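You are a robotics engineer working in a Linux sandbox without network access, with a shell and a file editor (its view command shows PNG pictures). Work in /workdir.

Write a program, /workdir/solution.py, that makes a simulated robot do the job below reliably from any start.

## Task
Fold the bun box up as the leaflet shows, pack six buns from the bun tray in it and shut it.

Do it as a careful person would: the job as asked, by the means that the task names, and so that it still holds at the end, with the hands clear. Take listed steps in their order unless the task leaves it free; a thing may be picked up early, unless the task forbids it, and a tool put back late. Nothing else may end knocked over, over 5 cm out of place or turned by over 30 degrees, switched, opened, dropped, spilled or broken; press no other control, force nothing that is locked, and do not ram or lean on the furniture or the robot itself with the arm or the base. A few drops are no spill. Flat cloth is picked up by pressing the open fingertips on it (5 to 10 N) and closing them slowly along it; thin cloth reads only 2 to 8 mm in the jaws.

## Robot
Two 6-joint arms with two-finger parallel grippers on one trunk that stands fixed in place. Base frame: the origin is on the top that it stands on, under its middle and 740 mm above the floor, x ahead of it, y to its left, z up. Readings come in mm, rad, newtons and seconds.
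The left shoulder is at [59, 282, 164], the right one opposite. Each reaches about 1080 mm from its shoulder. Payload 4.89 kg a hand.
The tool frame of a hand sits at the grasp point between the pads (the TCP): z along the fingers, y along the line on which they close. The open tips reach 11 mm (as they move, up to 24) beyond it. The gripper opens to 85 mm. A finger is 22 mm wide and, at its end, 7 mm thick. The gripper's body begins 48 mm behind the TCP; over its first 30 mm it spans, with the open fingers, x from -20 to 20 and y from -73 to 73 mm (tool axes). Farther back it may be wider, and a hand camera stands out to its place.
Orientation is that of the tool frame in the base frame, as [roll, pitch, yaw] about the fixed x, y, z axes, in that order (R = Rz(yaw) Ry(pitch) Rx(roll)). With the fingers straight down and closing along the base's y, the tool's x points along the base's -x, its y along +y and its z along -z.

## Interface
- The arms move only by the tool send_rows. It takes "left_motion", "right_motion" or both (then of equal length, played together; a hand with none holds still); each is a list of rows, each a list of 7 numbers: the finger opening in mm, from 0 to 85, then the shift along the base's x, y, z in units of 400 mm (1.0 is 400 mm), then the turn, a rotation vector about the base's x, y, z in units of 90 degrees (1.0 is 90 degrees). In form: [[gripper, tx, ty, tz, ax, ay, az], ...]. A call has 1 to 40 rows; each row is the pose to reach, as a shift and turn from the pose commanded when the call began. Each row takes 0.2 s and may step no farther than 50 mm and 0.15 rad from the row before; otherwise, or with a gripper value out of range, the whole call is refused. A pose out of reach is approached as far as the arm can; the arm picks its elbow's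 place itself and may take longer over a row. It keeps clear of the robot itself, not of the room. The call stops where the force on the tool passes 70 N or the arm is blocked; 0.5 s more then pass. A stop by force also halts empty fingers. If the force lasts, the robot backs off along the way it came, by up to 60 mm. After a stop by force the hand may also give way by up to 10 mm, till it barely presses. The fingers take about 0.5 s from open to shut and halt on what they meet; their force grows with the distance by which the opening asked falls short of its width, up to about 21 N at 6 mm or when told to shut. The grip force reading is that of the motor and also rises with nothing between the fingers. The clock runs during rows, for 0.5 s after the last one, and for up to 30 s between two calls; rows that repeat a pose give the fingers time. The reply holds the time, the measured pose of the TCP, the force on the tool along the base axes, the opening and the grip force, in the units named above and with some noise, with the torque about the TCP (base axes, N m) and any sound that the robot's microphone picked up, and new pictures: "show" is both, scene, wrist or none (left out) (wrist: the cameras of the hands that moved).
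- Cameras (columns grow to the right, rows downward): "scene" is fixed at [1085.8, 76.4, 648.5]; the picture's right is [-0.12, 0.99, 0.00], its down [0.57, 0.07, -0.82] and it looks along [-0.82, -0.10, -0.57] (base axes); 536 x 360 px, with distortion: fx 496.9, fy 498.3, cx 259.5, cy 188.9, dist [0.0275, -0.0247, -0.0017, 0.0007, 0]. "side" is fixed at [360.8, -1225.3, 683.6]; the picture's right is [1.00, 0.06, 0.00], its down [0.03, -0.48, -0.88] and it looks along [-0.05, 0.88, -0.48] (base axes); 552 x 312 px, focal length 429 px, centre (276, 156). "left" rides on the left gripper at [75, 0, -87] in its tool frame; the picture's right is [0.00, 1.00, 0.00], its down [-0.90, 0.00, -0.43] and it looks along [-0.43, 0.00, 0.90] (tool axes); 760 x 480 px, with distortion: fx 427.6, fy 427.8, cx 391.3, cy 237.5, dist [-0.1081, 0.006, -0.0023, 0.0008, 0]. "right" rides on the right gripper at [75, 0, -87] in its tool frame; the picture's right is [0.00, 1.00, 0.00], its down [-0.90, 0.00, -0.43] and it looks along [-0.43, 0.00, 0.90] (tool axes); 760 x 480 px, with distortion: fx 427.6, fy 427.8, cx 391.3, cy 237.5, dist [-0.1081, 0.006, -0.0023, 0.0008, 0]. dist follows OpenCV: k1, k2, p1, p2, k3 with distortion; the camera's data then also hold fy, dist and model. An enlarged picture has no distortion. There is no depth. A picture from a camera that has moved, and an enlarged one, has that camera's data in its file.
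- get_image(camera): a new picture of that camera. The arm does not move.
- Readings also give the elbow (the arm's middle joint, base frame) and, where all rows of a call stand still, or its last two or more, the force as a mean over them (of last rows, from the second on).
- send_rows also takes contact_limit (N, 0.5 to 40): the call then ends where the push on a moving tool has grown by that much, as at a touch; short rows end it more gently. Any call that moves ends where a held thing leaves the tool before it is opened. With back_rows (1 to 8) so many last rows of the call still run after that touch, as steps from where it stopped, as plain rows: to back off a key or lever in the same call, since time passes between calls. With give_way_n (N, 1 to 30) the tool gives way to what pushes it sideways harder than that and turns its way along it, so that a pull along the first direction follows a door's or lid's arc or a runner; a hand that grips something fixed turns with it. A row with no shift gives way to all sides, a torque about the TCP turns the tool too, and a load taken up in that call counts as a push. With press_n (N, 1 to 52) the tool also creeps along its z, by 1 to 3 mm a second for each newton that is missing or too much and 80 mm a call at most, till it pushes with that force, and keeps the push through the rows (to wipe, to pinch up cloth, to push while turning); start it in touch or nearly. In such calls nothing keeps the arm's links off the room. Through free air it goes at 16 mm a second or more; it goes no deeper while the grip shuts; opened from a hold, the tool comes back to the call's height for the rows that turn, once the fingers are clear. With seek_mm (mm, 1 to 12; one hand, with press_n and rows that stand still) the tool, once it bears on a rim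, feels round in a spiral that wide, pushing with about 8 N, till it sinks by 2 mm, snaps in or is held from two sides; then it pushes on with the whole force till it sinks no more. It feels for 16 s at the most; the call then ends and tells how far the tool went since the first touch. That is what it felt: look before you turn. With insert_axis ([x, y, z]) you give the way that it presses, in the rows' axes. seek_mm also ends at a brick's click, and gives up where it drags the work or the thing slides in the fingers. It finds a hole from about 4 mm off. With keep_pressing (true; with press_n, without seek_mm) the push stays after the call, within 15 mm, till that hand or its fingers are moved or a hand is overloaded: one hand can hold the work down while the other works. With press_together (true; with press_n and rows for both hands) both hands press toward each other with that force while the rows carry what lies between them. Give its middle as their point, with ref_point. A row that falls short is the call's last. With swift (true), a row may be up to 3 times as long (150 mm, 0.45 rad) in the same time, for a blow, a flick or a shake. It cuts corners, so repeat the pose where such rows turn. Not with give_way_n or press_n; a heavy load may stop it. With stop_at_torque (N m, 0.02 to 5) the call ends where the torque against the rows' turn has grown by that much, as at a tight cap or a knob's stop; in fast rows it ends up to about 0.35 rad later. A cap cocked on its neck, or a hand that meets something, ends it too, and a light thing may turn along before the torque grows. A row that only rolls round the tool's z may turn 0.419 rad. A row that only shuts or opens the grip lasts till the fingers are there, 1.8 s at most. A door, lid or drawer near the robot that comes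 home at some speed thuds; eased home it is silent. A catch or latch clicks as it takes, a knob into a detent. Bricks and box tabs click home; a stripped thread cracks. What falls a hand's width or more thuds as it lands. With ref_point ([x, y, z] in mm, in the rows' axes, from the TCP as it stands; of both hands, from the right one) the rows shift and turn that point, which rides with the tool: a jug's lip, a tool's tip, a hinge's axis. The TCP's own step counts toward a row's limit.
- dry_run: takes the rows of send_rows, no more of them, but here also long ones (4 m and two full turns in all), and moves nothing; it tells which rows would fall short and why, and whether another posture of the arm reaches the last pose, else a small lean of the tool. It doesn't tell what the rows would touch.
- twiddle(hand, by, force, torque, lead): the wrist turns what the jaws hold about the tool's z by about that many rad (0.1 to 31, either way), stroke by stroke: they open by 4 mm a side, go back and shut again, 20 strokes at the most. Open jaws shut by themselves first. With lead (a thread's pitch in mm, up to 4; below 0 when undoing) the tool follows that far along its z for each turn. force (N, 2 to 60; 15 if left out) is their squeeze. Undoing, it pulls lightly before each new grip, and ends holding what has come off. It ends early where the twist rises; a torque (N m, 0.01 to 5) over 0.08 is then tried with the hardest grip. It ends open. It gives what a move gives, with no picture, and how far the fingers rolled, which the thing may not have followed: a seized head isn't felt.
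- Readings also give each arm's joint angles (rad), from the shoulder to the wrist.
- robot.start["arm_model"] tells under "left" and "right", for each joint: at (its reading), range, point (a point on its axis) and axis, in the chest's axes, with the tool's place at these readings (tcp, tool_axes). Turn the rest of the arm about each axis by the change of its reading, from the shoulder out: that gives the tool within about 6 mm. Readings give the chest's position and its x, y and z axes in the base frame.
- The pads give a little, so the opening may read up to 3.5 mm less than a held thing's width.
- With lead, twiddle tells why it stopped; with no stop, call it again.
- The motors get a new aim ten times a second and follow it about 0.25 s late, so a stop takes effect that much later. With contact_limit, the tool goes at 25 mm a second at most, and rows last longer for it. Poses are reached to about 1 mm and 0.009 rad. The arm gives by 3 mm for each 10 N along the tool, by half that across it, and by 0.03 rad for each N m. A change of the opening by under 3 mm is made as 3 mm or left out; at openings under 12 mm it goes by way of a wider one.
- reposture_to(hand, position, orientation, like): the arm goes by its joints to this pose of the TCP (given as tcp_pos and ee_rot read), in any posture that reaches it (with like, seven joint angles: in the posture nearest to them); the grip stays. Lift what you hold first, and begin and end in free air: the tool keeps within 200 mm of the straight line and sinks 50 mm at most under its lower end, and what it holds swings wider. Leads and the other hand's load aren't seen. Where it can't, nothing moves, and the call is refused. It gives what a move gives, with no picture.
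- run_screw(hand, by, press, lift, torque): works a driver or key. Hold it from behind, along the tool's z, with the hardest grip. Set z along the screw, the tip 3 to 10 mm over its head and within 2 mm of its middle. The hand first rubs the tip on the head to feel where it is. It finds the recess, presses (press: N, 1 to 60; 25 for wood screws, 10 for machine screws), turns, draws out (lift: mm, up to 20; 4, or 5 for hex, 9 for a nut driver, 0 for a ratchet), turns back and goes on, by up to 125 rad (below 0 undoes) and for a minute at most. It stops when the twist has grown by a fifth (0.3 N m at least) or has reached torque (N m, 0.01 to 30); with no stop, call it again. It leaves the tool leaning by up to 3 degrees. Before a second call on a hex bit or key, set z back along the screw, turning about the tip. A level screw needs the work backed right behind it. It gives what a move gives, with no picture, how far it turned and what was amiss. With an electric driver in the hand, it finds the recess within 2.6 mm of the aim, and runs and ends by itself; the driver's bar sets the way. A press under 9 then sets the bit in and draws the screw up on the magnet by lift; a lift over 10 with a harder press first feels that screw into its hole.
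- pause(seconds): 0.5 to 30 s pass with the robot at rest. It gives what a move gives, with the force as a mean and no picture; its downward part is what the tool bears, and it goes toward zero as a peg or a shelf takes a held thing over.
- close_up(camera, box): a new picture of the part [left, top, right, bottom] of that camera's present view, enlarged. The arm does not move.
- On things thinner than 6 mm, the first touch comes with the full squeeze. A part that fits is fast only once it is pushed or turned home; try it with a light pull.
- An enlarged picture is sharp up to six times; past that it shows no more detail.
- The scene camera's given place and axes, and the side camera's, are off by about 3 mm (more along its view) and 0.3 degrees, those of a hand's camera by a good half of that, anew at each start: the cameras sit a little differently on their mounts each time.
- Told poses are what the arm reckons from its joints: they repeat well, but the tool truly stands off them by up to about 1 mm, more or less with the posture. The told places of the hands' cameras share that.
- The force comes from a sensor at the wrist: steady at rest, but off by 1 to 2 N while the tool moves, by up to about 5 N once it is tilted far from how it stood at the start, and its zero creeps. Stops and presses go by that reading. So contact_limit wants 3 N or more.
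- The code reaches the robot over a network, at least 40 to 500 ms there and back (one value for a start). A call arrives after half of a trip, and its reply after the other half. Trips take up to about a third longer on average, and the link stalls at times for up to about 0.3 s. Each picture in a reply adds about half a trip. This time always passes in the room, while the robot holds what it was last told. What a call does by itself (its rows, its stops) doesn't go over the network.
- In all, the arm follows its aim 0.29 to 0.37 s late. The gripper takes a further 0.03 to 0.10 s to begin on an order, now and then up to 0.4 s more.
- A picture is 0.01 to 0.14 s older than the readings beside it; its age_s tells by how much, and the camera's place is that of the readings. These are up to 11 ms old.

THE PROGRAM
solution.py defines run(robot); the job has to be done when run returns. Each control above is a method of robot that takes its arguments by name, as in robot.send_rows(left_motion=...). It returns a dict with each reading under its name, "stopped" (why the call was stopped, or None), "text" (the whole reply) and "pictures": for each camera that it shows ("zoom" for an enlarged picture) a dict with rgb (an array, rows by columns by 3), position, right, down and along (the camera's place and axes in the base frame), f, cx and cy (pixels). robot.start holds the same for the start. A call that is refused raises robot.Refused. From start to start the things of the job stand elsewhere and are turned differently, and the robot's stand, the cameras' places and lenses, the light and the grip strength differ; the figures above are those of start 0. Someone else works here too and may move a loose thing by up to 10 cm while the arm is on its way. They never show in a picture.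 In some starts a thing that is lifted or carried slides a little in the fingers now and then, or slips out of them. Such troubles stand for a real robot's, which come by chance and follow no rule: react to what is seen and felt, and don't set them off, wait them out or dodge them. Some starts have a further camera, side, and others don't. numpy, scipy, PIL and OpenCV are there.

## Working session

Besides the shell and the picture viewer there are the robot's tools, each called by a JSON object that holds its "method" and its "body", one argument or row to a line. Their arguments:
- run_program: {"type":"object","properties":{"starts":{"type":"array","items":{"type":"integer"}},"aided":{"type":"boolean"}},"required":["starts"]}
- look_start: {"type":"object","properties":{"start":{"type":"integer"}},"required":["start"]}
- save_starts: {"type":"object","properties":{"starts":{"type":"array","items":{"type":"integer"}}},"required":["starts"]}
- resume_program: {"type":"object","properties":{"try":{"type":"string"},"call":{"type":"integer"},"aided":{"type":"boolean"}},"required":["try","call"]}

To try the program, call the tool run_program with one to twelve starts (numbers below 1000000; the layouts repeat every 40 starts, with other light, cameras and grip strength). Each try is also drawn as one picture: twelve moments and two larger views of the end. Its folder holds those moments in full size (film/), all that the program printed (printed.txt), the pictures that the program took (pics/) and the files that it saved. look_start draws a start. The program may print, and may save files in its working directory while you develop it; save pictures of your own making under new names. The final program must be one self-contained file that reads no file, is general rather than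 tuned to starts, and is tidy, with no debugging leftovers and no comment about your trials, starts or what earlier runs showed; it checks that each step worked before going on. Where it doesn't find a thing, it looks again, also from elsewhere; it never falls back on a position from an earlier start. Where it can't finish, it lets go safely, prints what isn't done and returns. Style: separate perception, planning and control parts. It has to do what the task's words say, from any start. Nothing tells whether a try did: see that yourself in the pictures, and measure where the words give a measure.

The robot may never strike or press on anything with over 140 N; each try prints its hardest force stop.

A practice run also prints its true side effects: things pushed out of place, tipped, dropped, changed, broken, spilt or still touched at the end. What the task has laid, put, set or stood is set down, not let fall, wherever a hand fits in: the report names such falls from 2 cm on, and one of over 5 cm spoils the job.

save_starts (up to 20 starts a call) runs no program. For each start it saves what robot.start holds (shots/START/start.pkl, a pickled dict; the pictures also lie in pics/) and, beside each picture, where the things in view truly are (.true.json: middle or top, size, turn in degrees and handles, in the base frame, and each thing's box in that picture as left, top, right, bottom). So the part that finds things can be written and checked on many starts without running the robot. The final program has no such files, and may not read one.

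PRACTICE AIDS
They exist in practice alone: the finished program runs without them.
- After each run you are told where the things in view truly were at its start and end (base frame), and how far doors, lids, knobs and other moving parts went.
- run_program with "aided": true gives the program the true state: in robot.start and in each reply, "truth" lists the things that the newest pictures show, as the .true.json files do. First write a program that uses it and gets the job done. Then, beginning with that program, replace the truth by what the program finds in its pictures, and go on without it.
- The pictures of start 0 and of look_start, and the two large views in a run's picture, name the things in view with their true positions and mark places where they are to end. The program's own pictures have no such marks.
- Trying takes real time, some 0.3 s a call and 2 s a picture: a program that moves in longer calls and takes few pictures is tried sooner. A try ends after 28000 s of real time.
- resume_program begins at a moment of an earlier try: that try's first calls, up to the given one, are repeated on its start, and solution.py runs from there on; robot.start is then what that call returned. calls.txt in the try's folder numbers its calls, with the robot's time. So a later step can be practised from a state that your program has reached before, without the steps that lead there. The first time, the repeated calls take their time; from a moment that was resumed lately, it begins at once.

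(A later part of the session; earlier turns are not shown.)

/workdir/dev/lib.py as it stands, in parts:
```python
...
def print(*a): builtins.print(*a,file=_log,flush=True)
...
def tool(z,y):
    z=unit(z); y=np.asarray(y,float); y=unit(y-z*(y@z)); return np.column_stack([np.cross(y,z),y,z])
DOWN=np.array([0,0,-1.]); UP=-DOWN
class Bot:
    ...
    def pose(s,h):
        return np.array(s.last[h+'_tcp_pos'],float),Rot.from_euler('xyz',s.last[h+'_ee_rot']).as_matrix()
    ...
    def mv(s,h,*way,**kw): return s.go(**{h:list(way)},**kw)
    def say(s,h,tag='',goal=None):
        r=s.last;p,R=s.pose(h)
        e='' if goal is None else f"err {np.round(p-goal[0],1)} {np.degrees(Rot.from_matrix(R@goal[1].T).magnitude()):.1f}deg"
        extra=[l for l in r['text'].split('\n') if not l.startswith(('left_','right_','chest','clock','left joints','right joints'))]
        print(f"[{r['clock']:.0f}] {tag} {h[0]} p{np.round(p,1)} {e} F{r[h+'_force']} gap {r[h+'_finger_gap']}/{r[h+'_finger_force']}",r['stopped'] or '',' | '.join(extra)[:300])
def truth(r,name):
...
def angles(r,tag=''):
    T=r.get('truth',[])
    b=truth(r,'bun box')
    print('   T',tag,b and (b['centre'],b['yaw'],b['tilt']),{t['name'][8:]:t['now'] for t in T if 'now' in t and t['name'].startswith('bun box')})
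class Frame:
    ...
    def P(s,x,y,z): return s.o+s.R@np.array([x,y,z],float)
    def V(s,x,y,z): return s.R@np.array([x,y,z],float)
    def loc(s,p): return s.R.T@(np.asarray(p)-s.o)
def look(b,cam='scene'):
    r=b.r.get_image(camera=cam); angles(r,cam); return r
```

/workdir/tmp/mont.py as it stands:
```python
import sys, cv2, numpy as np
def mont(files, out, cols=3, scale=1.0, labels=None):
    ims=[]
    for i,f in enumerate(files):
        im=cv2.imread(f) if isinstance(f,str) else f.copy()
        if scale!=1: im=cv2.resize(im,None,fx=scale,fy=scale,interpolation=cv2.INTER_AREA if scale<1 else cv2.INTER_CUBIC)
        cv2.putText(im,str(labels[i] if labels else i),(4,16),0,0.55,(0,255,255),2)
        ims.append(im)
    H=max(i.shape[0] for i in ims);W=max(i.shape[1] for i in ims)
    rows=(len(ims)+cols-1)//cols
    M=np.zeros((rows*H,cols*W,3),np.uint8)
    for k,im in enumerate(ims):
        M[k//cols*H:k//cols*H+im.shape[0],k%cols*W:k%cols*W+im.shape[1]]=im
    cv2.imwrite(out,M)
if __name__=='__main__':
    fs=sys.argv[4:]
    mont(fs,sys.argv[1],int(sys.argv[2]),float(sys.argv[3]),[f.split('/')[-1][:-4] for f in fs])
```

```bash
cd /workdir; ls $(./last); cat $(./last)/log.txt
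```

```text
calls.txt
film
film.png
log.txt
pics
printed.txt
solution.py
[3]  l p[333.4 -35.1 199.8] err [-0.6 -0.1 -0.2] 0.2deg F[0.0, 0.0, 0.4] gap 0.0/24.7  
[3]  r p[ 337.7 -269.7  199.4] err [-0.4  0.3 -0.6] 0.1deg F[0.0, 0.8, -0.5] gap 0.0/27.6  
[5]  l p[334.4 -35.1  44.6] err [ 0.4 -0.1 -0.4] 0.2deg F[-0.2, 0.1, 0.4] gap 0.0/24.5  
[5]  r p[ 337.4 -270.    45.3] err [-0.7 -0.   0.3] 0.2deg F[-0.8, 0.6, -0.5] gap 0.0/27.5  
[7] touch card l p[334.3 -35.1  26.7] err [ 0.3 -0.1 11.7] 0.1deg F[0.0, -0.1, 0.9] gap 0.0/23.6 stopped in row 7 (left hand): the force on the tool changed by as much as was asked; the commanded pose now lies on the row's line, as far along as the tool got stopped in row 7 (left hand): the force on the tool changed by as much as was asked; the commanded pose now lies on the row's line, as far along as the tool got
[8] press l p[334.3 -35.1  26.4] err [ 0.   0.  -0.3] 0.1deg F[-3.0, 3.2, 15.7] gap 0.0/23.6  
[10] touch table r p[ 337.6 -270.2   24.2] err [-0.5 -0.2  9.2] 0.1deg F[-0.1, 0.4, 0.2] gap 0.0/27.4 stopped in row 8 (right hand): the force on the tool changed by as much as was asked; the commanded pose now lies on the row's line, as far along as the tool got stopped in row 8 (right hand): the force on the tool changed by as much as was asked; the commanded pose now lies on the row's line, as far along as the tool got
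[11] up r p[ 337.6 -270.2   24.2] err [-0.5 -0.2 -0.5] 0.0deg F[-0.1, 0.5, -0.7] gap 0.0/27.6  
[13] up r p[ 338.6 -269.5   25.3] err [0.5 0.5 0.1] 0.0deg F[-0.2, 0.4, -0.7] gap 0.0/27.4  
[14] up r p[ 338.5 -269.6   25.3] err [ 0.4  0.4 -0.4] 0.0deg F[-0.1, 0.1, -0.7] gap 0.0/27.4  
[15] up r p[ 338.6 -269.7   26.4] err [0.5 0.3 0.2] 0.0deg F[-0.1, 0.5, -0.9] gap 0.0/27.9  
[18] touch edge r p[ 337.5 -251.5   25.7] err [ -0.  -11.5   0. ] 0.0deg F[-0.4, 0.1, 0.2] gap 0.0/27.1 stopped in row 13 (right hand): the force on the tool changed by as much as was asked; the commanded pose now lies on the row's line, as far along as the tool got stopped in row 13 (right hand): the force on the tool changed by as much as was asked; the commanded pose now lies on the row's line, as far along as the tool got
   T  ([336.0, -95.0, 2.0], 91.0, 0) {'left side': 0.0, 'right side': 0.0, 'left back ear': 0.1, 'left front ear': 0.0, 'front wall': 0.0, 'back wall': 0.0, 'right front ear': 0.0, 'right back ear': 0.0}
[-156.51979531    0.23168237   25.7       ]
[20] arc 5 r p[ 337.6 -251.2   29.8] err [-0.1  0.1 -0.3] 0.0deg F[-0.1, 0.1, -1.1] gap 0.0/27.5  
   T  ([336.0, -95.0, 2.0], 91.0, 0) {'left side': 0.0, 'right side': 0.0, 'left back ear': 0.1, 'left front ear': 0.0, 'front wall': 0.0, 'back wall': 0.0, 'right front ear': 0.0, 'right back ear': 0.0}
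[21] arc 10 r p[ 338.4 -250.8   34.6] err [ 0.7 -0.1  0. ] 0.0deg F[-0.2, 0.5, -0.8] gap 0.0/27.7  
   T  ([336.0, -95.0, 2.0], 91.0, 0) {'left side': 0.0, 'right side': 0.0, 'left back ear': 0.1, 'left front ear': 0.0, 'front wall': 0.0, 'back wall': 0.0, 'right front ear': 0.0, 'right back ear': 0.0}
[22] arc 15 r p[ 337.9 -249.6   38.9] err [0.2 0.2 0. ] 0.0deg F[-0.4, 0.3, -0.5] gap 0.0/27.7  
   T  ([336.0, -95.0, 2.0], 91.0, 0) {'left side': 0.0, 'right side': 0.0, 'left back ear': 0.1, 'left front ear': 0.0, 'front wall': 0.0, 'back wall': 0.0, 'right front ear': 0.0, 'right back ear': 0.0}
[23] arc 20 r p[ 337.6 -248.2   42.7] err [-0.1  0.2 -0.4] 0.0deg F[-0.3, 0.3, -0.7] gap 0.0/27.6  
   T  ([336.0, -95.0, 2.0], 91.0, 0) {'left side': 0.0, 'right side': 0.0, 'left back ear': 0.1, 'left front ear': 0.0, 'front wall': 0.0, 'back wall': 0.0, 'right front ear': 0.0, 'right back ear': 0.0}
[24] arc 30 r p[ 337.9 -244.8   50.8] err [ 0.3 -0.1 -0.4] 0.0deg F[-0.5, 0.2, -0.5] gap 0.0/27.3  
   T  ([336.0, -95.0, 2.0], 91.0, 0) {'left side': 0.0, 'right side': 0.0, 'left back ear': 0.1, 'left front ear': 0.0, 'front wall': 0.0, 'back wall': 0.0, 'right front ear': 0.0, 'right back ear': 0.0}
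[26] arc 45 r p[ 337.3 -236.6   61.8] err [-0.2 -0.   0. ] 0.0deg F[0.0, -0.5, -0.6] gap 0.0/27.3  
   T  ([336.0, -95.0, 2.0], 91.0, 0) {'left side': 0.0, 'right side': 0.0, 'left back ear': 0.1, 'front wall': 0.0, 'left front ear': 0.0, 'back wall': 0.0, 'right front ear': 0.0, 'right back ear': 0.0}
[28] arc 60 r p[ 337.6 -225.7   69.6] err [ 0.3  0.3 -0.3] 0.0deg F[-0.2, 0.1, -0.8] gap 0.0/27.6  
   T  ([336.0, -95.0, 2.0], 91.0, 0) {'left side': 0.0, 'right side': 0.0, 'front wall': 0.0, 'left back ear': 0.1, 'back wall': 0.0, 'right front ear': 0.0, 'right back ear': 0.0, 'left front ear': 0.0}
```

```bash
cd /workdir; sed -i "s/r\['stopped'\] or '',' | '.join(extra)\[:300\]/(r['stopped'] or '')[:90],' | '.join(l for l in extra if l!=r['stopped'])[:300]/" dev/lib.py; sed -n 9,12p $(./last)/calls.txt | cut -c1-200; cat > dev/e3.py <<'E'
def run(robot):
    b=Bot(robot)
    F=Frame([335.5,-95],91)
    p=F.loc(b.pose('right')[0]); print(p)
    p[2]=25.2
    b.mv('right',(F.P(p[0]+1.2,0,p[2]),),(None,),(None,),tag='preload')
    for a in (3,6,10,15,20,30,45,60):
        b.mv('right',(F.P(p[0]+1.2+51*(1-np.cos(np.radians(a))),0,p[2]+51*np.sin(np.radians(a))),),step=4,tag=f'arc {a}',show='scene')
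        angles(b.last)
    r=robot.close_up(camera='side',box=[100,130,340,270])
    b.mv('right',(F.P(-200,0,80),),show='scene');angles(b.last)
    robot.pause(seconds=10); look(b)
E
./mk dev/lib.py dev/e3.py
```

```text
9 15.3 s send_rows
10 18.3 s send_rows
11 19.5 s send_rows
12 20.6 s send_rows
```

{"method": "resume_program", "body": {
  "try": "007_start6",
  "call": 10,
  "aided": true
}}

```text
start 6: the program ran to its end; ended at 41 s after 13 calls; force stops 0; side effects: bun box is still touched; picture: runs/008_start6/film.png
truly, at the start (base frame, mm): bun box middle [335.0, -95.0, 2.0], turned 91.0 degrees; bun middle [320.0, 281.0, 18.0], turned -164.0 degrees; bun box inside top [334.0, -95.0, 3.0], turned 91.0 degrees; bun middle [261.0, 168.0, 18.0], turned 129.0 degrees; bun middle [148.0, 226.0, 18.0], turned -72.0 degrees; bun middle [234.0, 254.0, 18.0], turned 62.0 degrees; bun middle [347.0, 195.0, 18.0], turned -97.0 degrees; bun middle [176.0, 140.0, 18.0], turned -5.0 degrees; bun box right front ear middle [433.0, 32.0, 2.0], turned to -0.0 degrees (shut 90.0, open 0.0); bun box wall top middle [464.0, -92.0, 2.0], turned to -0.0 degrees (shut 90.0, open 0.0); bun box inner wall middle [492.0, -92.0, 2.0], turned to -0.0 degrees (shut 90.0, open 0.0); bun box front wall middle [435.0, -93.0, 2.0], turned to -0.0 degrees (shut 90.0, open 0.0); bun box right side middle [333.0, 29.0, 2.0], turned to 0.0 degrees (shut 90.0, open 0.0); bun box left front ear middle [438.0, -217.0, 2.0], turned to -0.0 degrees (shut 90.0, open 0.0); bun box right back ear middle [233.0, 27.0, 2.0], turned to 0.0 degrees (shut 90.0, open 0.0); bun box back wall middle [236.0, -97.0, 2.0], turned to -0.0 degrees (shut 90.0, open 0.0)
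truly, at the end (base frame, mm): bun box middle [336.0, -96.0, 2.0], turned 91.0 degrees; bun middle [320.0, 281.0, 18.0], turned -164.0 degrees; bun box inside top [334.0, -96.0, 3.0], turned 91.0 degrees; bun middle [261.0, 168.0, 18.0], turned 129.0 degrees; bun middle [148.0, 226.0, 18.0], turned -72.0 degrees; bun middle [234.0, 254.0, 18.0], turned 62.0 degrees; bun middle [347.0, 195.0, 18.0], turned -97.0 degrees; bun middle [176.0, 140.0, 18.0], turned -5.0 degrees; bun box right side middle [333.0, 29.0, 2.0], turned to 0.0 degrees (shut 90.0, open 0.0); bun box left side middle [338.0, -220.0, 2.0], turned to 0.0 degrees (shut 90.0, open 0.0); bun box front wall middle [436.0, -93.0, 2.0], turned to 0.0 degrees (shut 90.0, open 0.0); bun box back wall middle [236.0, -98.0, 2.0], turned to 0.0 degrees (shut 90.0, open 0.0); bun box right front ear middle [433.0, 31.0, 2.0], turned to 0.0 degrees (shut 90.0, open 0.0); bun box right back ear middle [234.0, 27.0, 2.0], turned to 0.0 degrees (shut 90.0, open 0.0); bun box wall top middle [464.0, -93.0, 2.0], turned to -0.0 degrees (shut 90.0, open 0.0); bun box left back ear middle [239.0, -222.0, 2.0], turned to 0.1 degrees (shut 90.0, open 0.0)
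truly, parts that move: bun box right front ear turns from 90 (shut) to 0 (open) degrees: -0 at the start, -0 to -0 on the way, 0 at the end; bun box wall top turns from 90 (shut) to 0 (open) degrees: -0 at the start, -0 to -0 on the way, -0 at the end; bun box inner wall turns from 90 (shut) to 0 (open) degrees: -0 at the start, -0 to -0 on the way, -0 at the end; bun box front wall turns from 90 (shut) to 0 (open) degrees: -0 at the start, -0 to -0 on the way, 0 at the end; bun box right side turns from 90 (shut) to 0 (open) degrees: 0 at the start, 0 to 0 on the way, 0 at the end; bun box left front ear turns from 90 (shut) to 0 (open) degrees: -0 at the start, -0 to -0 on the way, 0 at the end; bun box right back ear turns from 90 (shut) to 0 (open) degrees: 0 at the start, 0 to 0 on the way, 0 at the end; bun box back wall turns from 90 (shut) to 0 (open) degrees: -0 at the start, -0 to -0 on the way, 0 at the end
```

```bash
cd /workdir; cat $(./last)/log.txt
```

```text
[-156.80927817    0.83682671   25.6       ]
[20] preload r p[ 338.3 -250.7   26.1] err [ 0.1 -0.1  0.9] 0.1deg F[-1.2, 0.0, 1.6] gap 0.0/27.3  
[21] arc 3 r p[ 338.4 -249.6   28.1] err [0.2 0.9 0.2] 0.0deg F[-0.3, 0.5, -0.6] gap 0.0/27.2  
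   T  ([336.0, -95.0, 2.0], 91.0, 0) {'left side': 0.0, 'right side': 0.0, 'left back ear': 0.1, 'left front ear': 0.0, 'front wall': 0.0, 'back wall': 0.0, 'right front ear': 0.0, 'right back ear': 0.0}
[22] arc 6 r p[ 338.7 -249.6   30.2] err [ 0.5  0.7 -0.3] 0.0deg F[-0.7, 0.4, -0.7] gap 0.0/27.6  
   T  ([336.0, -95.0, 2.0], 91.0, 0) {'left side': 0.0, 'right side': 0.0, 'left back ear': 0.1, 'left front ear': 0.0, 'front wall': 0.0, 'back wall': 0.0, 'right front ear': 0.0, 'right back ear': 0.0}
[22] arc 10 r p[ 338.5 -249.8   34.5] err [0.3 0.  0.4] 0.0deg F[-0.6, 0.6, -1.2] gap 0.0/27.4  
   T  ([336.0, -95.0, 2.0], 91.0, 0) {'left side': 0.0, 'right side': 0.0, 'left back ear': 0.1, 'left front ear': 0.0, 'front wall': 0.0, 'back wall': 0.0, 'right front ear': 0.0, 'right back ear': 0.0}
[24] arc 15 r p[ 338.6 -248.4   38.8] err [0.4 0.4 0.4] 0.0deg F[-0.5, 0.3, -0.9] gap 0.0/27.7  
   T  ([336.0, -95.0, 2.0], 91.0, 0) {'left side': 0.0, 'right side': 0.0, 'left back ear': 0.1, 'left front ear': 0.0, 'front wall': 0.0, 'back wall': 0.0, 'right front ear': 0.0, 'right back ear': 0.0}
[25] arc 20 r p[ 338.  -246.7   42.4] err [-0.2  0.8 -0.2] 0.0deg F[-0.1, 0.0, -0.6] gap 0.0/27.5  
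   T  ([336.0, -95.0, 2.0], 91.0, 0) {'left side': 0.0, 'right side': 0.0, 'left back ear': 0.1, 'left front ear': 0.0, 'front wall': 0.0, 'back wall': 0.0, 'right front ear': 0.0, 'right back ear': 0.0}
[26] arc 30 r p[ 338.5 -243.1   51.1] err [0.4 0.7 0.4] 0.0deg F[0.1, -0.4, -0.8] gap 0.0/27.1  
   T  ([336.0, -95.0, 2.0], 91.0, 0) {'left side': 0.0, 'right side': 0.0, 'left back ear': 0.1, 'left front ear': 0.0, 'front wall': 0.0, 'back wall': 0.0, 'right front ear': 0.0, 'right back ear': 0.0}
[28] arc 45 r p[ 338.5 -235.    61.4] err [0.5 0.7 0.1] 0.0deg F[-0.2, 0.1, -1.0] gap 0.0/27.5  
   T  ([336.0, -95.0, 2.0], 91.0, 0) {'left side': 0.0, 'right side': 0.0, 'left back ear': 0.1, 'left front ear': 0.0, 'front wall': 0.0, 'back wall': 0.0, 'right front ear': 0.0, 'right back ear': 0.0}
[29] arc 60 r p[ 338.1 -224.7   69.4] err [0.3 0.4 0. ] 0.0deg F[-0.6, 0.1, -0.6] gap 0.0/27.4  
   T  ([336.0, -95.0, 2.0], 91.0, 0) {'left side': 0.0, 'right side': 0.0, 'front wall': 0.0, 'left back ear': 0.1, 'back wall': 0.0, 'right front ear': 0.0, 'right back ear': 0.0, 'left front ear': 0.0}
[30]  r p[ 339.5 -294.4   80.1] err [0.5 0.6 0.1] 0.0deg F[-0.5, 0.5, -0.8] gap 0.0/26.9  
   T  ([336.0, -96.0, 2.0], 91.0, 0) {'right side': 0.0, 'left side': 0.0, 'front wall': 0.0, 'back wall': 0.0, 'right front ear': 0.0, 'right back ear': 0.0, 'wall top': -0.0, 'left back ear': 0.1}
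   T scene ([336.0, -96.0, 2.0], 91.0, 0) {'right side': 0.0, 'left side': 0.0, 'front wall': 0.0, 'back wall': 0.0, 'right front ear': 0.0, 'right back ear': 0.0, 'wall top': -0.0, 'left back ear': 0.1}
```

```bash
cd /workdir; sed -i 's/print(f"\[{r\[.clock.\]:.0f}\]/print(f"[{r['"'"'clock'"'"']:.0f}|{time.time()-_t0:.0f}]/; s/^_log=/_t0=time.time()\n_log=/' dev/lib.py; grep -n "_t0" dev/lib.py | cut -c1-120; cat > dev/e3.py <<'E'
def run(robot):
    b=Bot(robot)
    F=Frame([335.5,-95],91)
    def attempt(tag,R,g,off,pre,lift=0.0):
        # off: tool-frame offset of the contact corner
        o=R@np.array(off,float)
        b.mv('right',(F.P(-165,0,30)-o,R,g),(F.P(-162,0,6)-o,))
        b.mv('right',(F.P(-162,0,-5)-o,),contact_limit=3,step=3,tag='table')
        z=F.loc(b.pose('right')[0]+o)[2]
        b.mv('right',(F.P(-140,0,z+lift)-o,),contact_limit=4,step=2,tag='edge')
        p=F.loc(b.pose('right')[0]+o);print(tag,'contact',p,z)
        p[2]=z+lift
        b.mv('right',(F.P(p[0]+pre,0,p[2])-o,),(None,),(None,),tag='preload')
        b.mv('right',*[(F.P(p[0]+pre+51*(1-np.cos(np.radians(a))),0,p[2]+51*np.sin(np.radians(a)))-o,) for a in range(2,21,2)],show='scene',tag='arc')
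        angles(b.last,tag)
        b.mv('right',(F.P(-175,0,30)-o,))
    b.mv('right',(F.P(-180,0,50),))
    attempt('A outer',tool(DOWN,F.x),0,[0,7,24],1.0)
    attempt('B inner',tool(F.V(0.14,0,-1),F.x),85,[0,-42.5,11],1.0)
    robot.close_up(camera='right',box=[130,280,290,400])
    look(b)
E
./mk dev/lib.py dev/e3.py
```

```text
2:_t0=time.time()
65:        print(f"[{r['clock']:.0f}|{time.time()-_t0:.0f}] {tag} {h[0]} p{np.round(p,1)} {e} F{r[h+'_force']} gap {r[h+
```

{"method": "resume_program", "body": {
  "try": "007_start6",
  "call": 10,
  "aided": true
}}

```text
start 6: the program ran to its end; ended at 39 s after 15 calls; force stops 0; side effects: bun box is still touched; picture: runs/009_start6/film.png
truly, at the start (base frame, mm): bun box middle [335.0, -95.0, 2.0], turned 91.0 degrees; bun middle [320.0, 281.0, 18.0], turned -164.0 degrees; bun box inside top [334.0, -95.0, 3.0], turned 91.0 degrees; bun middle [261.0, 168.0, 18.0], turned 129.0 degrees; bun middle [148.0, 226.0, 18.0], turned -72.0 degrees; bun middle [234.0, 254.0, 18.0], turned 62.0 degrees; bun middle [347.0, 195.0, 18.0], turned -97.0 degrees; bun middle [176.0, 140.0, 18.0], turned -5.0 degrees; bun box right front ear middle [433.0, 32.0, 2.0], turned to -0.0 degrees (shut 90.0, open 0.0); bun box wall top middle [464.0, -92.0, 2.0], turned to -0.0 degrees (shut 90.0, open 0.0); bun box inner wall middle [492.0, -92.0, 2.0], turned to -0.0 degrees (shut 90.0, open 0.0); bun box front wall middle [435.0, -93.0, 2.0], turned to -0.0 degrees (shut 90.0, open 0.0); bun box right side middle [333.0, 29.0, 2.0], turned to 0.0 degrees (shut 90.0, open 0.0); bun box left front ear middle [438.0, -217.0, 2.0], turned to -0.0 degrees (shut 90.0, open 0.0); bun box right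 back ear middle [233.0, 27.0, 2.0], turned to 0.0 degrees (shut 90.0, open 0.0); bun box back wall middle [236.0, -97.0, 2.0], turned to -0.0 degrees (shut 90.0, open 0.0)
truly, at the end (base frame, mm): bun box middle [336.0, -95.0, 2.0], turned 91.0 degrees; bun middle [320.0, 281.0, 18.0], turned -164.0 degrees; bun box inside top [334.0, -95.0, 3.0], turned 91.0 degrees; bun middle [261.0, 168.0, 18.0], turned 129.0 degrees; bun middle [148.0, 226.0, 18.0], turned -72.0 degrees; bun middle [234.0, 254.0, 18.0], turned 62.0 degrees; bun middle [347.0, 195.0, 18.0], turned -97.0 degrees; bun middle [176.0, 140.0, 18.0], turned -5.0 degrees; bun box left side middle [339.0, -220.0, 2.0], turned to 0.0 degrees (shut 90.0, open 0.0); bun box right side middle [333.0, 29.0, 2.0], turned to 0.0 degrees (shut 90.0, open 0.0); bun box left back ear middle [240.0, -222.0, 2.0], turned to 0.1 degrees (shut 90.0, open 0.0); bun box left front ear middle [439.0, -218.0, 2.0], turned to 0.0 degrees (shut 90.0, open 0.0); bun box front wall middle [436.0, -93.0, 2.0], turned to 0.0 degrees (shut 90.0, open 0.0); bun box back wall middle [236.0, -98.0, 2.0], turned to 0.0 degrees (shut 90.0, open 0.0); bun box right front ear middle [433.0, 31.0, 2.0], turned to 0.0 degrees (shut 90.0, open 0.0); bun box right back ear middle [234.0, 27.0, 2.0], turned to 0.0 degrees (shut 90.0, open 0.0)
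truly, parts that move: bun box right front ear turns from 90 (shut) to 0 (open) degrees: -0 at the start, -0 to -0 on the way, 0 at the end; bun box wall top turns from 90 (shut) to 0 (open) degrees: -0 at the start, -0 to -0 on the way, -0 at the end; bun box inner wall turns from 90 (shut) to 0 (open) degrees: -0 at the start, -0 to -0 on the way, -0 at the end; bun box front wall turns from 90 (shut) to 0 (open) degrees: -0 at the start, -0 to -0 on the way, 0 at the end; bun box right side turns from 90 (shut) to 0 (open) degrees: 0 at the start, 0 to 0 on the way, 0 at the end; bun box left front ear turns from 90 (shut) to 0 (open) degrees: -0 at the start, -0 to -0 on the way, 0 at the end; bun box right back ear turns from 90 (shut) to 0 (open) degrees: 0 at the start, 0 to 0 on the way, 0 at the end; bun box back wall turns from 90 (shut) to 0 (open) degrees: -0 at the start, -0 to -0 on the way, 0 at the end
```

```bash
cd /workdir; cat $(./last)/log.txt
```

```text
[19|7]  r p[ 338.5 -274.5   49.9] err [-0.1  0.5 -0.1] 0.1deg F[0.1, 0.2, -0.9] gap 0.0/27.6  
[20|9]  r p[ 338.5 -263.6   30.5] err [0.1 0.4 0.5] 0.1deg F[-0.6, 0.3, -0.3] gap 0.0/27.6  
[22|12] table r p[ 339.  -263.4   24.1] err [0.6 0.6 5.1] 0.1deg F[-0.4, 0.4, 0.1] gap 0.0/27.0 stopped in row 4 (right hand): the force on the tool changed by as much as was asked; the  
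[24|15] edge r p[ 337.6 -251.5   24.3] err [-0.5 -9.5  0.2] 0.1deg F[-0.1, -1.6, -0.5] gap 0.0/27.4 stopped in row 9 (right hand): the force on the tool changed by as much as was asked; the  
A outer contact [-149.51281435    0.63162145    0.3       ] 0.10000000000000142
[26|17] preload r p[ 338.1 -251.1   24.3] err [-0.1 -0.6  0.2] 0.2deg F[-0.7, -4.4, -0.3] gap 0.0/27.6  
[28|21] arc r p[ 338.  -246.9   40.9] err [-0.2  0.5 -0.6] 0.1deg F[-0.4, 0.1, -0.8] gap 0.0/27.5  
   T A outer ([336.0, -95.0, 2.0], 91.0, 0) {'left side': 0.0, 'right side': 0.0, 'left back ear': 0.1, 'left front ear': 0.0, 'front wall': 0.0, 'back wall': 0.0, 'right front ear': 0.0, 'right back ear': 0.0}
[29|23]  r p[ 338.7 -276.9   54.1] err [0.  0.1 0.1] 0.2deg F[-0.2, 0.6, -0.6] gap 0.0/27.4  
[30|25]  r p[ 337.6 -216.    22.9] err [-0.   0.4  0.1] 0.1deg F[-0.4, 0.3, -0.4] gap 85.1/0.1  
[32|26] table r p[ 338.3 -216.    17.6] err [0.7 0.4 5.8] 0.1deg F[-0.1, 0.9, 0.1] gap 85.1/0.0 stopped in row 4 (right hand): the force on the tool changed by as much as was asked; the  
[34|29] edge r p[ 337.4 -204.4   17.7] err [  0.2 -10.    0.1] 0.0deg F[0.5, -0.3, -0.4] gap 85.1/0.3 stopped in row 9 (right hand): the force on the tool changed by as much as was asked; the  
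B inner contact [-1.49980895e+02  9.58264344e-03  9.13707394e-01] 0.8137073938701036
[36|31] preload r p[ 337.4 -204.2   17.6] err [ 0.  -0.8  0. ] 0.2deg F[-0.7, -3.9, -0.9] gap 85.1/0.8  
[38|35] arc r p[ 337.6 -199.7   34.4] err [ 0.3  0.6 -0.6] 0.1deg F[0.1, 0.6, -0.7] gap 85.1/0.1  
   T B inner ([336.0, -95.0, 2.0], 91.0, 0) {'left side': 0.0, 'right side': 0.0, 'left back ear': 0.1, 'left front ear': 0.0, 'front wall': 0.0, 'back wall': 0.0, 'right front ear': 0.0, 'right back ear': 0.0}
[39|36]  r p[ 337.3 -229.    46.3] err [-0.5  0.4 -0.5] 0.3deg F[0.1, 0.3, -0.7] gap 85.1/0.1  
   T scene ([336.0, -95.0, 2.0], 91.0, 0) {'left side': 0.0, 'right side': 0.0, 'left back ear': 0.1, 'left front ear': 0.0, 'front wall': 0.0, 'back wall': 0.0, 'right front ear': 0.0, 'right back ear': 0.0}
```

```bash
cd /workdir; cat > dev/e3.py <<'E'
def run(robot):
    b=Bot(robot)
    F=Frame([335.5,-95],91)
    def attempt(tag,R,g,off,pre,lift=0.0):
        o=R@np.array(off,float)
        b.mv('right',(F.P(-165,0,30)-o,R,g),(F.P(-158,0,4)-o,))
        b.mv('right',(F.P(-158,0,-5)-o,),contact_limit=3,step=3,tag='table')
        z=F.loc(b.pose('right')[0]+o)[2]
        b.mv('right',(F.P(-140,0,z+lift)-o,),contact_limit=4,step=2,tag='edge')
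        p=F.loc(b.pose('right')[0]+o);print(tag,'contact',p,z)
        p[2]=z+lift
        b.mv('right',(F.P(p[0]+pre,0,p[2])-o,),(None,),(None,),tag='preload')
        for a in (1.5,3,5,8,12,18):
            b.mv('right',(F.P(p[0]+pre+51*(1-np.cos(np.radians(a))),0,p[2]+51*np.sin(np.radians(a)))-o,),(None,),(None,),show='scene',tag=f'arc {a}')
            angles(b.last,tag)
            if a==3: robot.close_up(camera='side',box=[150,180,242,232])
        b.mv('right',(F.P(-175,0,30)-o,))
    b.mv('right',(F.P(-180,0,50),))
    attempt('A outer',tool(DOWN,F.x),0,[0,7,24],2.5)
    attempt('B inner',tool(F.V(0.07,0,-1),F.x),85,[0,-42.5,11],2.5)
    look(b)
E
./mk dev/lib.py dev/e3.py; sed -i "s/{t\['name'\]\[8:\]:t\['now'\] for t in T if 'now' in t and t\['name'\].startswith('bun box')}/{t['name'][8:]:t['now'] for t in T if 'now' in t and t['name'].startswith('bun box') and abs(t['now'])>0.15}/" dev/lib.py; ./mk dev/lib.py dev/e3.py
```

```text
(no output)
```

{"method": "resume_program", "body": {
  "try": "007_start6",
  "call": 10,
  "aided": true
}}

```text
start 6: the program ran to its end; ended at 49 s after 26 calls; force stops 0; side effects: bun box is still touched; picture: runs/010_start6/film.png
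truly, at the start (base frame, mm): bun box middle [335.0, -95.0, 2.0], turned 91.0 degrees; bun middle [320.0, 281.0, 18.0], turned -164.0 degrees; bun box inside top [334.0, -95.0, 3.0], turned 91.0 degrees; bun middle [261.0, 168.0, 18.0], turned 129.0 degrees; bun middle [148.0, 226.0, 18.0], turned -72.0 degrees; bun middle [234.0, 254.0, 18.0], turned 62.0 degrees; bun middle [347.0, 195.0, 18.0], turned -97.0 degrees; bun middle [176.0, 140.0, 18.0], turned -5.0 degrees; bun box right front ear middle [433.0, 32.0, 2.0], turned to -0.0 degrees (shut 90.0, open 0.0); bun box wall top middle [464.0, -92.0, 2.0], turned to -0.0 degrees (shut 90.0, open 0.0); bun box inner wall middle [492.0, -92.0, 2.0], turned to -0.0 degrees (shut 90.0, open 0.0); bun box front wall middle [435.0, -93.0, 2.0], turned to -0.0 degrees (shut 90.0, open 0.0); bun box right side middle [333.0, 29.0, 2.0], turned to 0.0 degrees (shut 90.0, open 0.0); bun box left front ear middle [438.0, -217.0, 2.0], turned to -0.0 degrees (shut 90.0, open 0.0); bun box right back ear middle [233.0, 27.0, 2.0], turned to 0.0 degrees (shut 90.0, open 0.0); bun box back wall middle [236.0, -97.0, 2.0], turned to -0.0 degrees (shut 90.0, open 0.0)
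truly, at the end (base frame, mm): bun box middle [336.0, -95.0, 2.0], turned 91.0 degrees; bun middle [320.0, 281.0, 18.0], turned -164.0 degrees; bun box inside top [334.0, -95.0, 3.0], turned 91.0 degrees; bun middle [261.0, 168.0, 18.0], turned 129.0 degrees; bun middle [148.0, 226.0, 18.0], turned -72.0 degrees; bun middle [234.0, 254.0, 18.0], turned 62.0 degrees; bun middle [347.0, 195.0, 18.0], turned -97.0 degrees; bun middle [176.0, 140.0, 18.0], turned -5.0 degrees; bun box left side middle [339.0, -220.0, 2.0], turned to 1.7 degrees (shut 90.0, open 0.0); bun box right side middle [333.0, 30.0, 2.0], turned to 0.0 degrees (shut 90.0, open 0.0); bun box left back ear middle [240.0, -222.0, 2.0], turned to 0.1 degrees (shut 90.0, open 0.0); bun box left front ear middle [439.0, -217.0, 2.0], turned to 0.0 degrees (shut 90.0, open 0.0); bun box front wall middle [436.0, -93.0, 2.0], turned to 0.0 degrees (shut 90.0, open 0.0); bun box back wall middle [236.0, -97.0, 2.0], turned to 0.0 degrees (shut 90.0, open 0.0); bun box right front ear middle [433.0, 32.0, 2.0], turned to 0.0 degrees (shut 90.0, open 0.0); bun box right back ear middle [234.0, 27.0, 2.0], turned to 0.0 degrees (shut 90.0, open 0.0)
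truly, parts that move: bun box right front ear turns from 90 (shut) to 0 (open) degrees: -0 at the start, -0 to -0 on the way, 0 at the end; bun box wall top turns from 90 (shut) to 0 (open) degrees: -0 at the start, -0 to -0 on the way, -0 at the end; bun box inner wall turns from 90 (shut) to 0 (open) degrees: -0 at the start, -0 to -0 on the way, -0 at the end; bun box front wall turns from 90 (shut) to 0 (open) degrees: -0 at the start, -0 to -0 on the way, 0 at the end; bun box right side turns from 90 (shut) to 0 (open) degrees: 0 at the start, 0 to 0 on the way, 0 at the end; bun box left front ear turns from 90 (shut) to 0 (open) degrees: -0 at the start, -0 to -0 on the way, 0 at the end; bun box right back ear turns from 90 (shut) to 0 (open) degrees: 0 at the start, 0 to 0 on the way, 0 at the end; bun box back wall turns from 90 (shut) to 0 (open) degrees: -0 at the start, -0 to -0 on the way, 0 at the end
```

```bash
cd /workdir; cat $(./last)/log.txt;  python3 tmp/mont.py tmp/m.png 2 1 $(./last)/pics/*zoom.png $(./last 2)/pics/*zoom.png
```

```text
[19|7]  r p[ 338.7 -274.2   49.7] err [ 0.1  0.8 -0.3] 0.1deg F[-0.1, 0.3, -0.6] gap 0.0/27.6  
[20|8]  r p[ 338.5 -259.5   28.3] err [0.1 0.5 0.3] 0.1deg F[-0.2, 0.3, -0.7] gap 0.0/27.6  
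[22|10] table r p[ 339.  -259.5   24.1] err [0.6 0.5 5.1] 0.1deg F[0.0, 0.1, 0.2] gap 0.0/27.0 stopped in row 3 (right hand): the force on the tool changed by as much as was asked; the  
[24|12] edge r p[ 338.2 -251.3   24.3] err [ 0.1 -9.3  0.2] 0.2deg F[-0.2, -2.3, -0.6] gap 0.0/27.4 stopped in row 7 (right hand): the force on the tool changed by as much as was asked; the  
A outer contact [-1.49323316e+02  2.82223492e-02  3.00000000e-01] 0.10000000000000142
[25|14] preload r p[ 338.3 -250.4   24.4] err [ 0.1 -1.6  0.3] 0.2deg F[0.3, -6.0, -0.5] gap 0.0/27.5  
[26|17] arc 1.5 r p[ 338.1 -250.5   25.1] err [-0.1 -1.7 -0.3] 0.3deg F[0.0, -7.5, -0.7] gap 0.0/27.1  
   T A outer ([336.0, -95.0, 2.0], 91.0, 0) {'left side': 1.0}
[28|19] arc 3 r p[ 338.  -250.2   25.9] err [-0.2 -1.5 -0.9] 0.3deg F[0.2, -7.7, -1.0] gap 0.0/27.7  
   T A outer ([336.0, -95.0, 2.0], 91.0, 0) {'left side': 2.0}
[29|22] arc 5 r p[ 338.  -250.2   28. ] err [-0.2 -1.6 -0.5] 0.3deg F[0.2, -7.5, -1.3] gap 0.0/27.5  
   T A outer ([336.0, -95.0, 2.0], 91.0, 0) {'left side': 4.1}
[30|24] arc 8 r p[ 338.  -249.8   30.5] err [-0.2 -1.5 -0.7] 0.3deg F[0.3, -7.5, -1.8] gap 0.0/27.0  
   T A outer ([336.0, -95.0, 2.0], 91.0, 0) {'left side': 7.3}
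[32|27] arc 12 r p[ 338.2 -249.3   34.3] err [ 0.  -1.6 -0.4] 0.2deg F[0.4, -6.4, -2.1] gap 0.0/27.1  
   T A outer ([336.0, -95.0, 2.0], 91.0, 0) {'left side': 11.3}
[33|29] arc 18 r p[ 338.1 -247.9   38.9] err [-0.  -1.6 -1. ] 0.2deg F[0.0, -7.1, -2.4] gap 0.0/27.1  
   T A outer ([336.0, -95.0, 2.0], 91.0, 0) {'left side': 15.9}
[34|30]  r p[ 338.4 -277.1   53.9] err [-0.3 -0.1 -0.1] 0.3deg F[-0.2, 0.1, -0.8] gap 0.0/27.6  
[35|32]  r p[ 338.  -211.3   18. ] err [0.5 0.1 0.1] 0.1deg F[0.1, 0.4, -0.3] gap 85.1/0.1  
[36|34] table r p[ 338.  -211.2   14.4] err [0.5 0.2 5.5] 0.0deg F[-0.1, 0.9, 0.5] gap 85.1/0.3 stopped in row 3 (right hand): the force on the tool changed by as much as was asked; the  
[38|36] edge r p[ 336.9 -203.2   14.6] err [-0.3 -9.8  0.2] 0.1deg F[0.3, -0.9, 0.0] gap 85.1/0.7 stopped in row 7 (right hand): the force on the tool changed by as much as was asked; the  
B inner contact [-149.83608968    0.4885636     0.65911343] 0.45911343419576944
[40|38] preload r p[ 337.  -202.9   14.4] err [-0.3 -2.2  0. ] 0.3deg F[-1.3, -9.2, -0.5] gap 85.7/1.1  
[41|40] arc 1.5 r p[ 337.1 -202.9   15.2] err [-0.2 -2.2 -0.5] 0.2deg F[0.6, -8.4, -0.7] gap 85.1/0.6  
   T B inner ([336.0, -95.0, 2.0], 91.0, 0) {'left side': 1.5}
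[42|42] arc 3 r p[ 337.1 -202.5   16.6] err [-0.2 -1.9 -0.5] 0.2deg F[0.6, -8.5, -0.7] gap 85.1/1.2  
   T B inner ([336.0, -95.0, 2.0], 91.0, 0) {'left side': 3.0}
[44|44] arc 5 r p[ 337.4 -202.4   18.6] err [ 0.1 -1.9 -0.2] 0.2deg F[1.0, -8.2, -0.6] gap 85.1/0.8  
   T B inner ([336.0, -95.0, 2.0], 91.0, 0) {'left side': 5.1}
[45|47] arc 8 r p[ 337.3 -202.    21.2] err [-0.  -1.8 -0.3] 0.1deg F[0.6, -7.7, -1.5] gap 85.1/0.9  
   T B inner ([336.0, -95.0, 2.0], 91.0, 0) {'left side': 8.2}
[46|49] arc 12 r p[ 337.6 -201.4   24.2] err [ 0.3 -1.8 -0.8] 0.2deg F[-0.3, -8.6, -1.5] gap 85.7/0.6  
   T B inner ([336.0, -95.0, 2.0], 91.0, 0) {'left side': 11.8}
[48|51] arc 18 r p[ 337.3 -200.1   29.3] err [-0.  -1.9 -0.9] 0.1deg F[-0.7, -8.1, -2.2] gap 85.7/1.0  
   T B inner ([336.0, -95.0, 2.0], 91.0, 0) {'left side': 17.6}
[49|53]  r p[ 337.5 -228.1   43.4] err [-0.3  0.3 -0.5] 0.4deg F[0.2, 0.5, -0.4] gap 85.1/0.1  
   T scene ([336.0, -95.0, 2.0], 91.0, 0) {'left side': 1.7}
```

View /workdir/tmp/m.png

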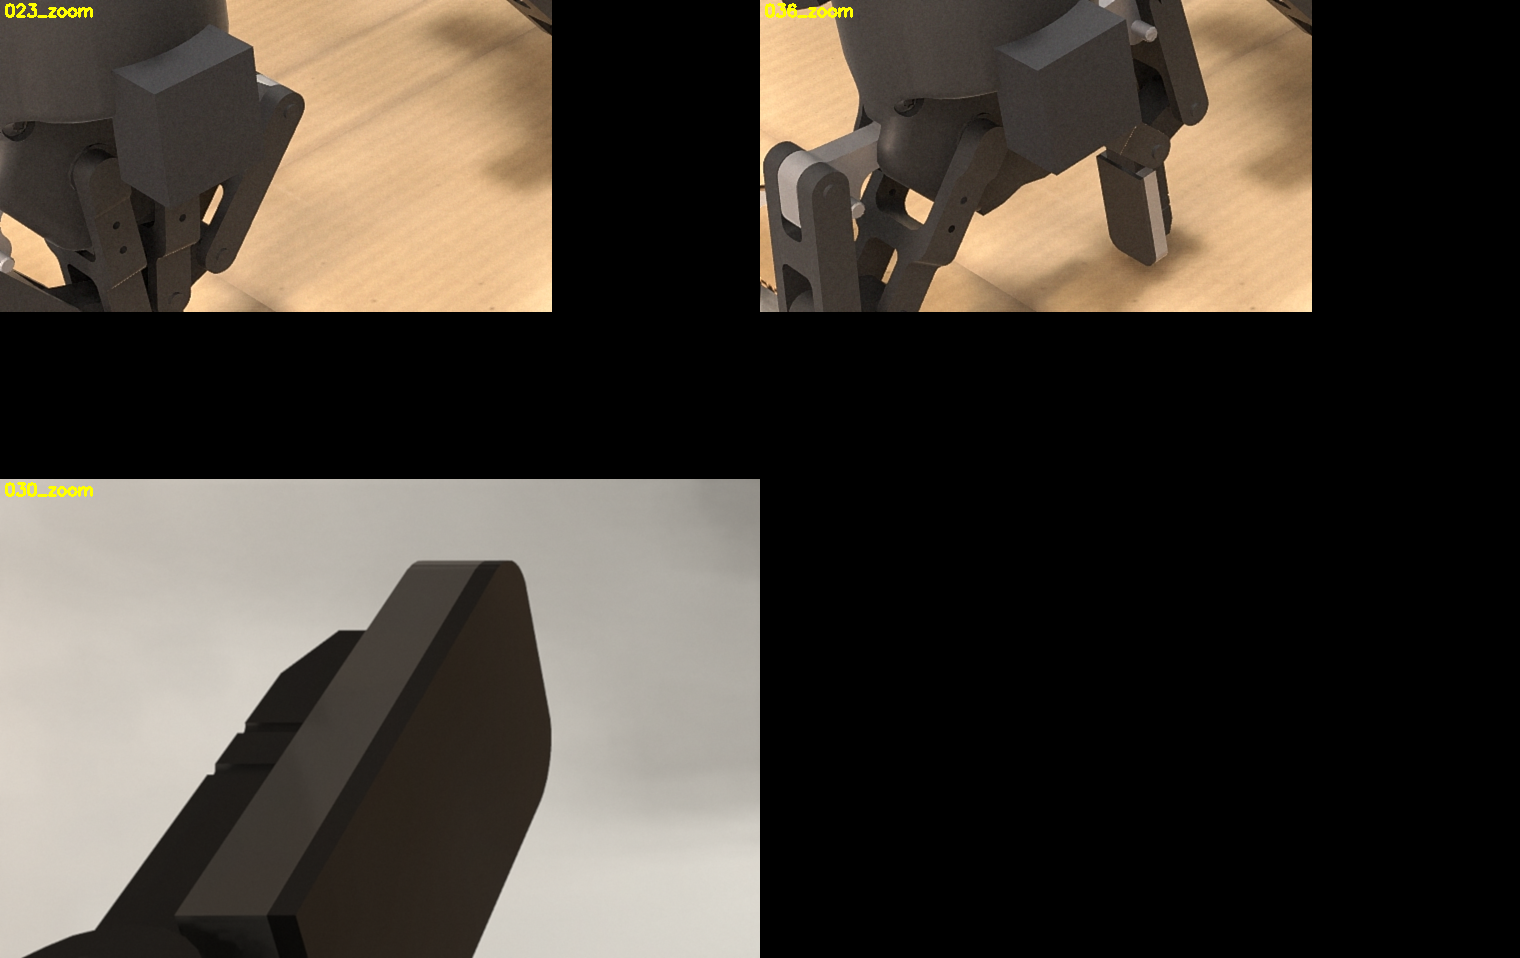

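```bash
cd /workdir; cat > dev/e3.py <<'E'
def run(robot):
    b=Bot(robot)
    F=Frame([335.5,-95],91)
    b.mv('right',(F.P(-180,0,50),))
    b.mv('left',(F.P(60,0,40),),(F.P(20,0,32),),(F.P(20,0,20),))
    R=tool(DOWN,F.x);o=R@np.array([0,7,24.])
    b.mv('right',(F.P(-165,0,30)-o,R,0),(F.P(-155,0,4)-o,),(F.P(-155,0,0.2)-o,),(None,))
    s,c=lambda a:np.sin(np.radians(a)),lambda a:np.cos(np.radians(a))
    b.mv('right',(F.P(-147,0,0.2)-o,),(None,),step=2,tag='preload')
    for a0,a1 in ((0,20),(20,35),(35,50),(50,65)):
        b.mv('right',*[(F.P(-99+3-51*c(a),0,0.2+51*s(a)-3*a/65)-o,) for a in np.arange(a0+2.5,a1+1,2.5)],(None,),(None,),show='scene',tag=f'arc {a1}')
        angles(b.last)
    b.mv('right',(F.P(-150,0,45)-o,),(F.P(-150,0,28)-o,),show='scene');angles(b.last,'released')
    def push(a,hold=0):
        x=-99-1.5/s(a)-(35-1.5)*c(a)/s(a)
        b.mv('right',(F.P(-135,0,30)-o,),(F.P(-115,0,35)-o,),(F.P(x,0,35)-o,),(None,),(None,),step=8,show='scene',tag=f'push {a}');angles(b.last)
        if hold: b.last=robot.pause(seconds=hold); b.say('right','held')
        b.mv('right',(F.P(-135,0,35)-o,),(None,),step=10,show='scene');angles(b.last,'released')
    push(92);push(92,8);push(105);push(115);push(125)
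    robot.pause(seconds=10);look(b)
E
./mk dev/lib.py dev/e3.py
```

```text
(no output)
```

{"method": "resume_program", "body": {
  "try": "007_start6",
  "call": 10,
  "aided": true
}}

```text
start 6: the program ran to its end; ended at 77 s after 22 calls; force stops 1, the hardest at 70 N; side effects: bun box is still touched; picture: runs/011_start6/film.png
truly, at the start (base frame, mm): bun box middle [335.0, -95.0, 2.0], turned 91.0 degrees; bun middle [320.0, 281.0, 18.0], turned -164.0 degrees; bun box inside top [334.0, -95.0, 3.0], turned 91.0 degrees; bun middle [261.0, 168.0, 18.0], turned 129.0 degrees; bun middle [148.0, 226.0, 18.0], turned -72.0 degrees; bun middle [234.0, 254.0, 18.0], turned 62.0 degrees; bun middle [347.0, 195.0, 18.0], turned -97.0 degrees; bun middle [176.0, 140.0, 18.0], turned -5.0 degrees; bun box right front ear middle [433.0, 32.0, 2.0], turned to -0.0 degrees (shut 90.0, open 0.0); bun box wall top middle [464.0, -92.0, 2.0], turned to -0.0 degrees (shut 90.0, open 0.0); bun box inner wall middle [492.0, -92.0, 2.0], turned to -0.0 degrees (shut 90.0, open 0.0); bun box front wall middle [435.0, -93.0, 2.0], turned to -0.0 degrees (shut 90.0, open 0.0); bun box right side middle [333.0, 29.0, 2.0], turned to 0.0 degrees (shut 90.0, open 0.0); bun box left front ear middle [438.0, -217.0, 2.0], turned to -0.0 degrees (shut 90.0, open 0.0); bun box right back ear middle [233.0, 27.0, 2.0], turned to 0.0 degrees (shut 90.0, open 0.0); bun box back wall middle [236.0, -97.0, 2.0], turned to -0.0 degrees (shut 90.0, open 0.0)
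truly, at the end (base frame, mm): bun box middle [335.0, -92.0, 2.0], turned 92.0 degrees; bun middle [320.0, 281.0, 18.0], turned -164.0 degrees; bun box inside top [334.0, -92.0, 3.0], turned 92.0 degrees; bun middle [261.0, 168.0, 18.0], turned 129.0 degrees; bun middle [148.0, 226.0, 18.0], turned -72.0 degrees; bun middle [234.0, 254.0, 18.0], turned 62.0 degrees; bun middle [347.0, 195.0, 18.0], turned -97.0 degrees; bun middle [176.0, 140.0, 18.0], turned -5.0 degrees; bun box left side middle [339.0, -217.0, 2.0], turned to -0.0 degrees (shut 90.0, open 0.0); bun box right side middle [332.0, 33.0, 2.0], turned to 0.0 degrees (shut 90.0, open 0.0); bun box front wall middle [435.0, -89.0, 2.0], turned to 0.0 degrees (shut 90.0, open 0.0); bun box back wall middle [236.0, -95.0, 2.0], turned to 0.0 degrees (shut 90.0, open 0.0); bun box left back ear middle [240.0, -219.0, 2.0], turned to 0.1 degrees (shut 90.0, open 0.0); bun box left front ear middle [439.0, -214.0, 2.0], turned to 0.0 degrees (shut 90.0, open 0.0); bun box wall top middle [464.0, -89.0, 2.0], turned to -0.0 degrees (shut 90.0, open 0.0); bun box right back ear middle [233.0, 30.0, 2.0], turned to 0.0 degrees (shut 90.0, open 0.0)
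truly, parts that move: bun box right front ear turns from 90 (shut) to 0 (open) degrees: -0 at the start, -0 to -0 on the way, -0 at the end; bun box wall top turns from 90 (shut) to 0 (open) degrees: -0 at the start, -0 to -0 on the way, -0 at the end; bun box inner wall turns from 90 (shut) to 0 (open) degrees: -0 at the start, -0 to -0 on the way, -0 at the end; bun box front wall turns from 90 (shut) to 0 (open) degrees: -0 at the start, -0 to -0 on the way, 0 at the end; bun box right side turns from 90 (shut) to 0 (open) degrees: 0 at the start, 0 to 0 on the way, 0 at the end; bun box left front ear turns from 90 (shut) to 0 (open) degrees: -0 at the start, -0 to -0 on the way, 0 at the end; bun box right back ear turns from 90 (shut) to 0 (open) degrees: 0 at the start, 0 to 0 on the way, 0 at the end; bun box back wall turns from 90 (shut) to 0 (open) degrees: -0 at the start, -0 to -0 on the way, 0 at the end
```

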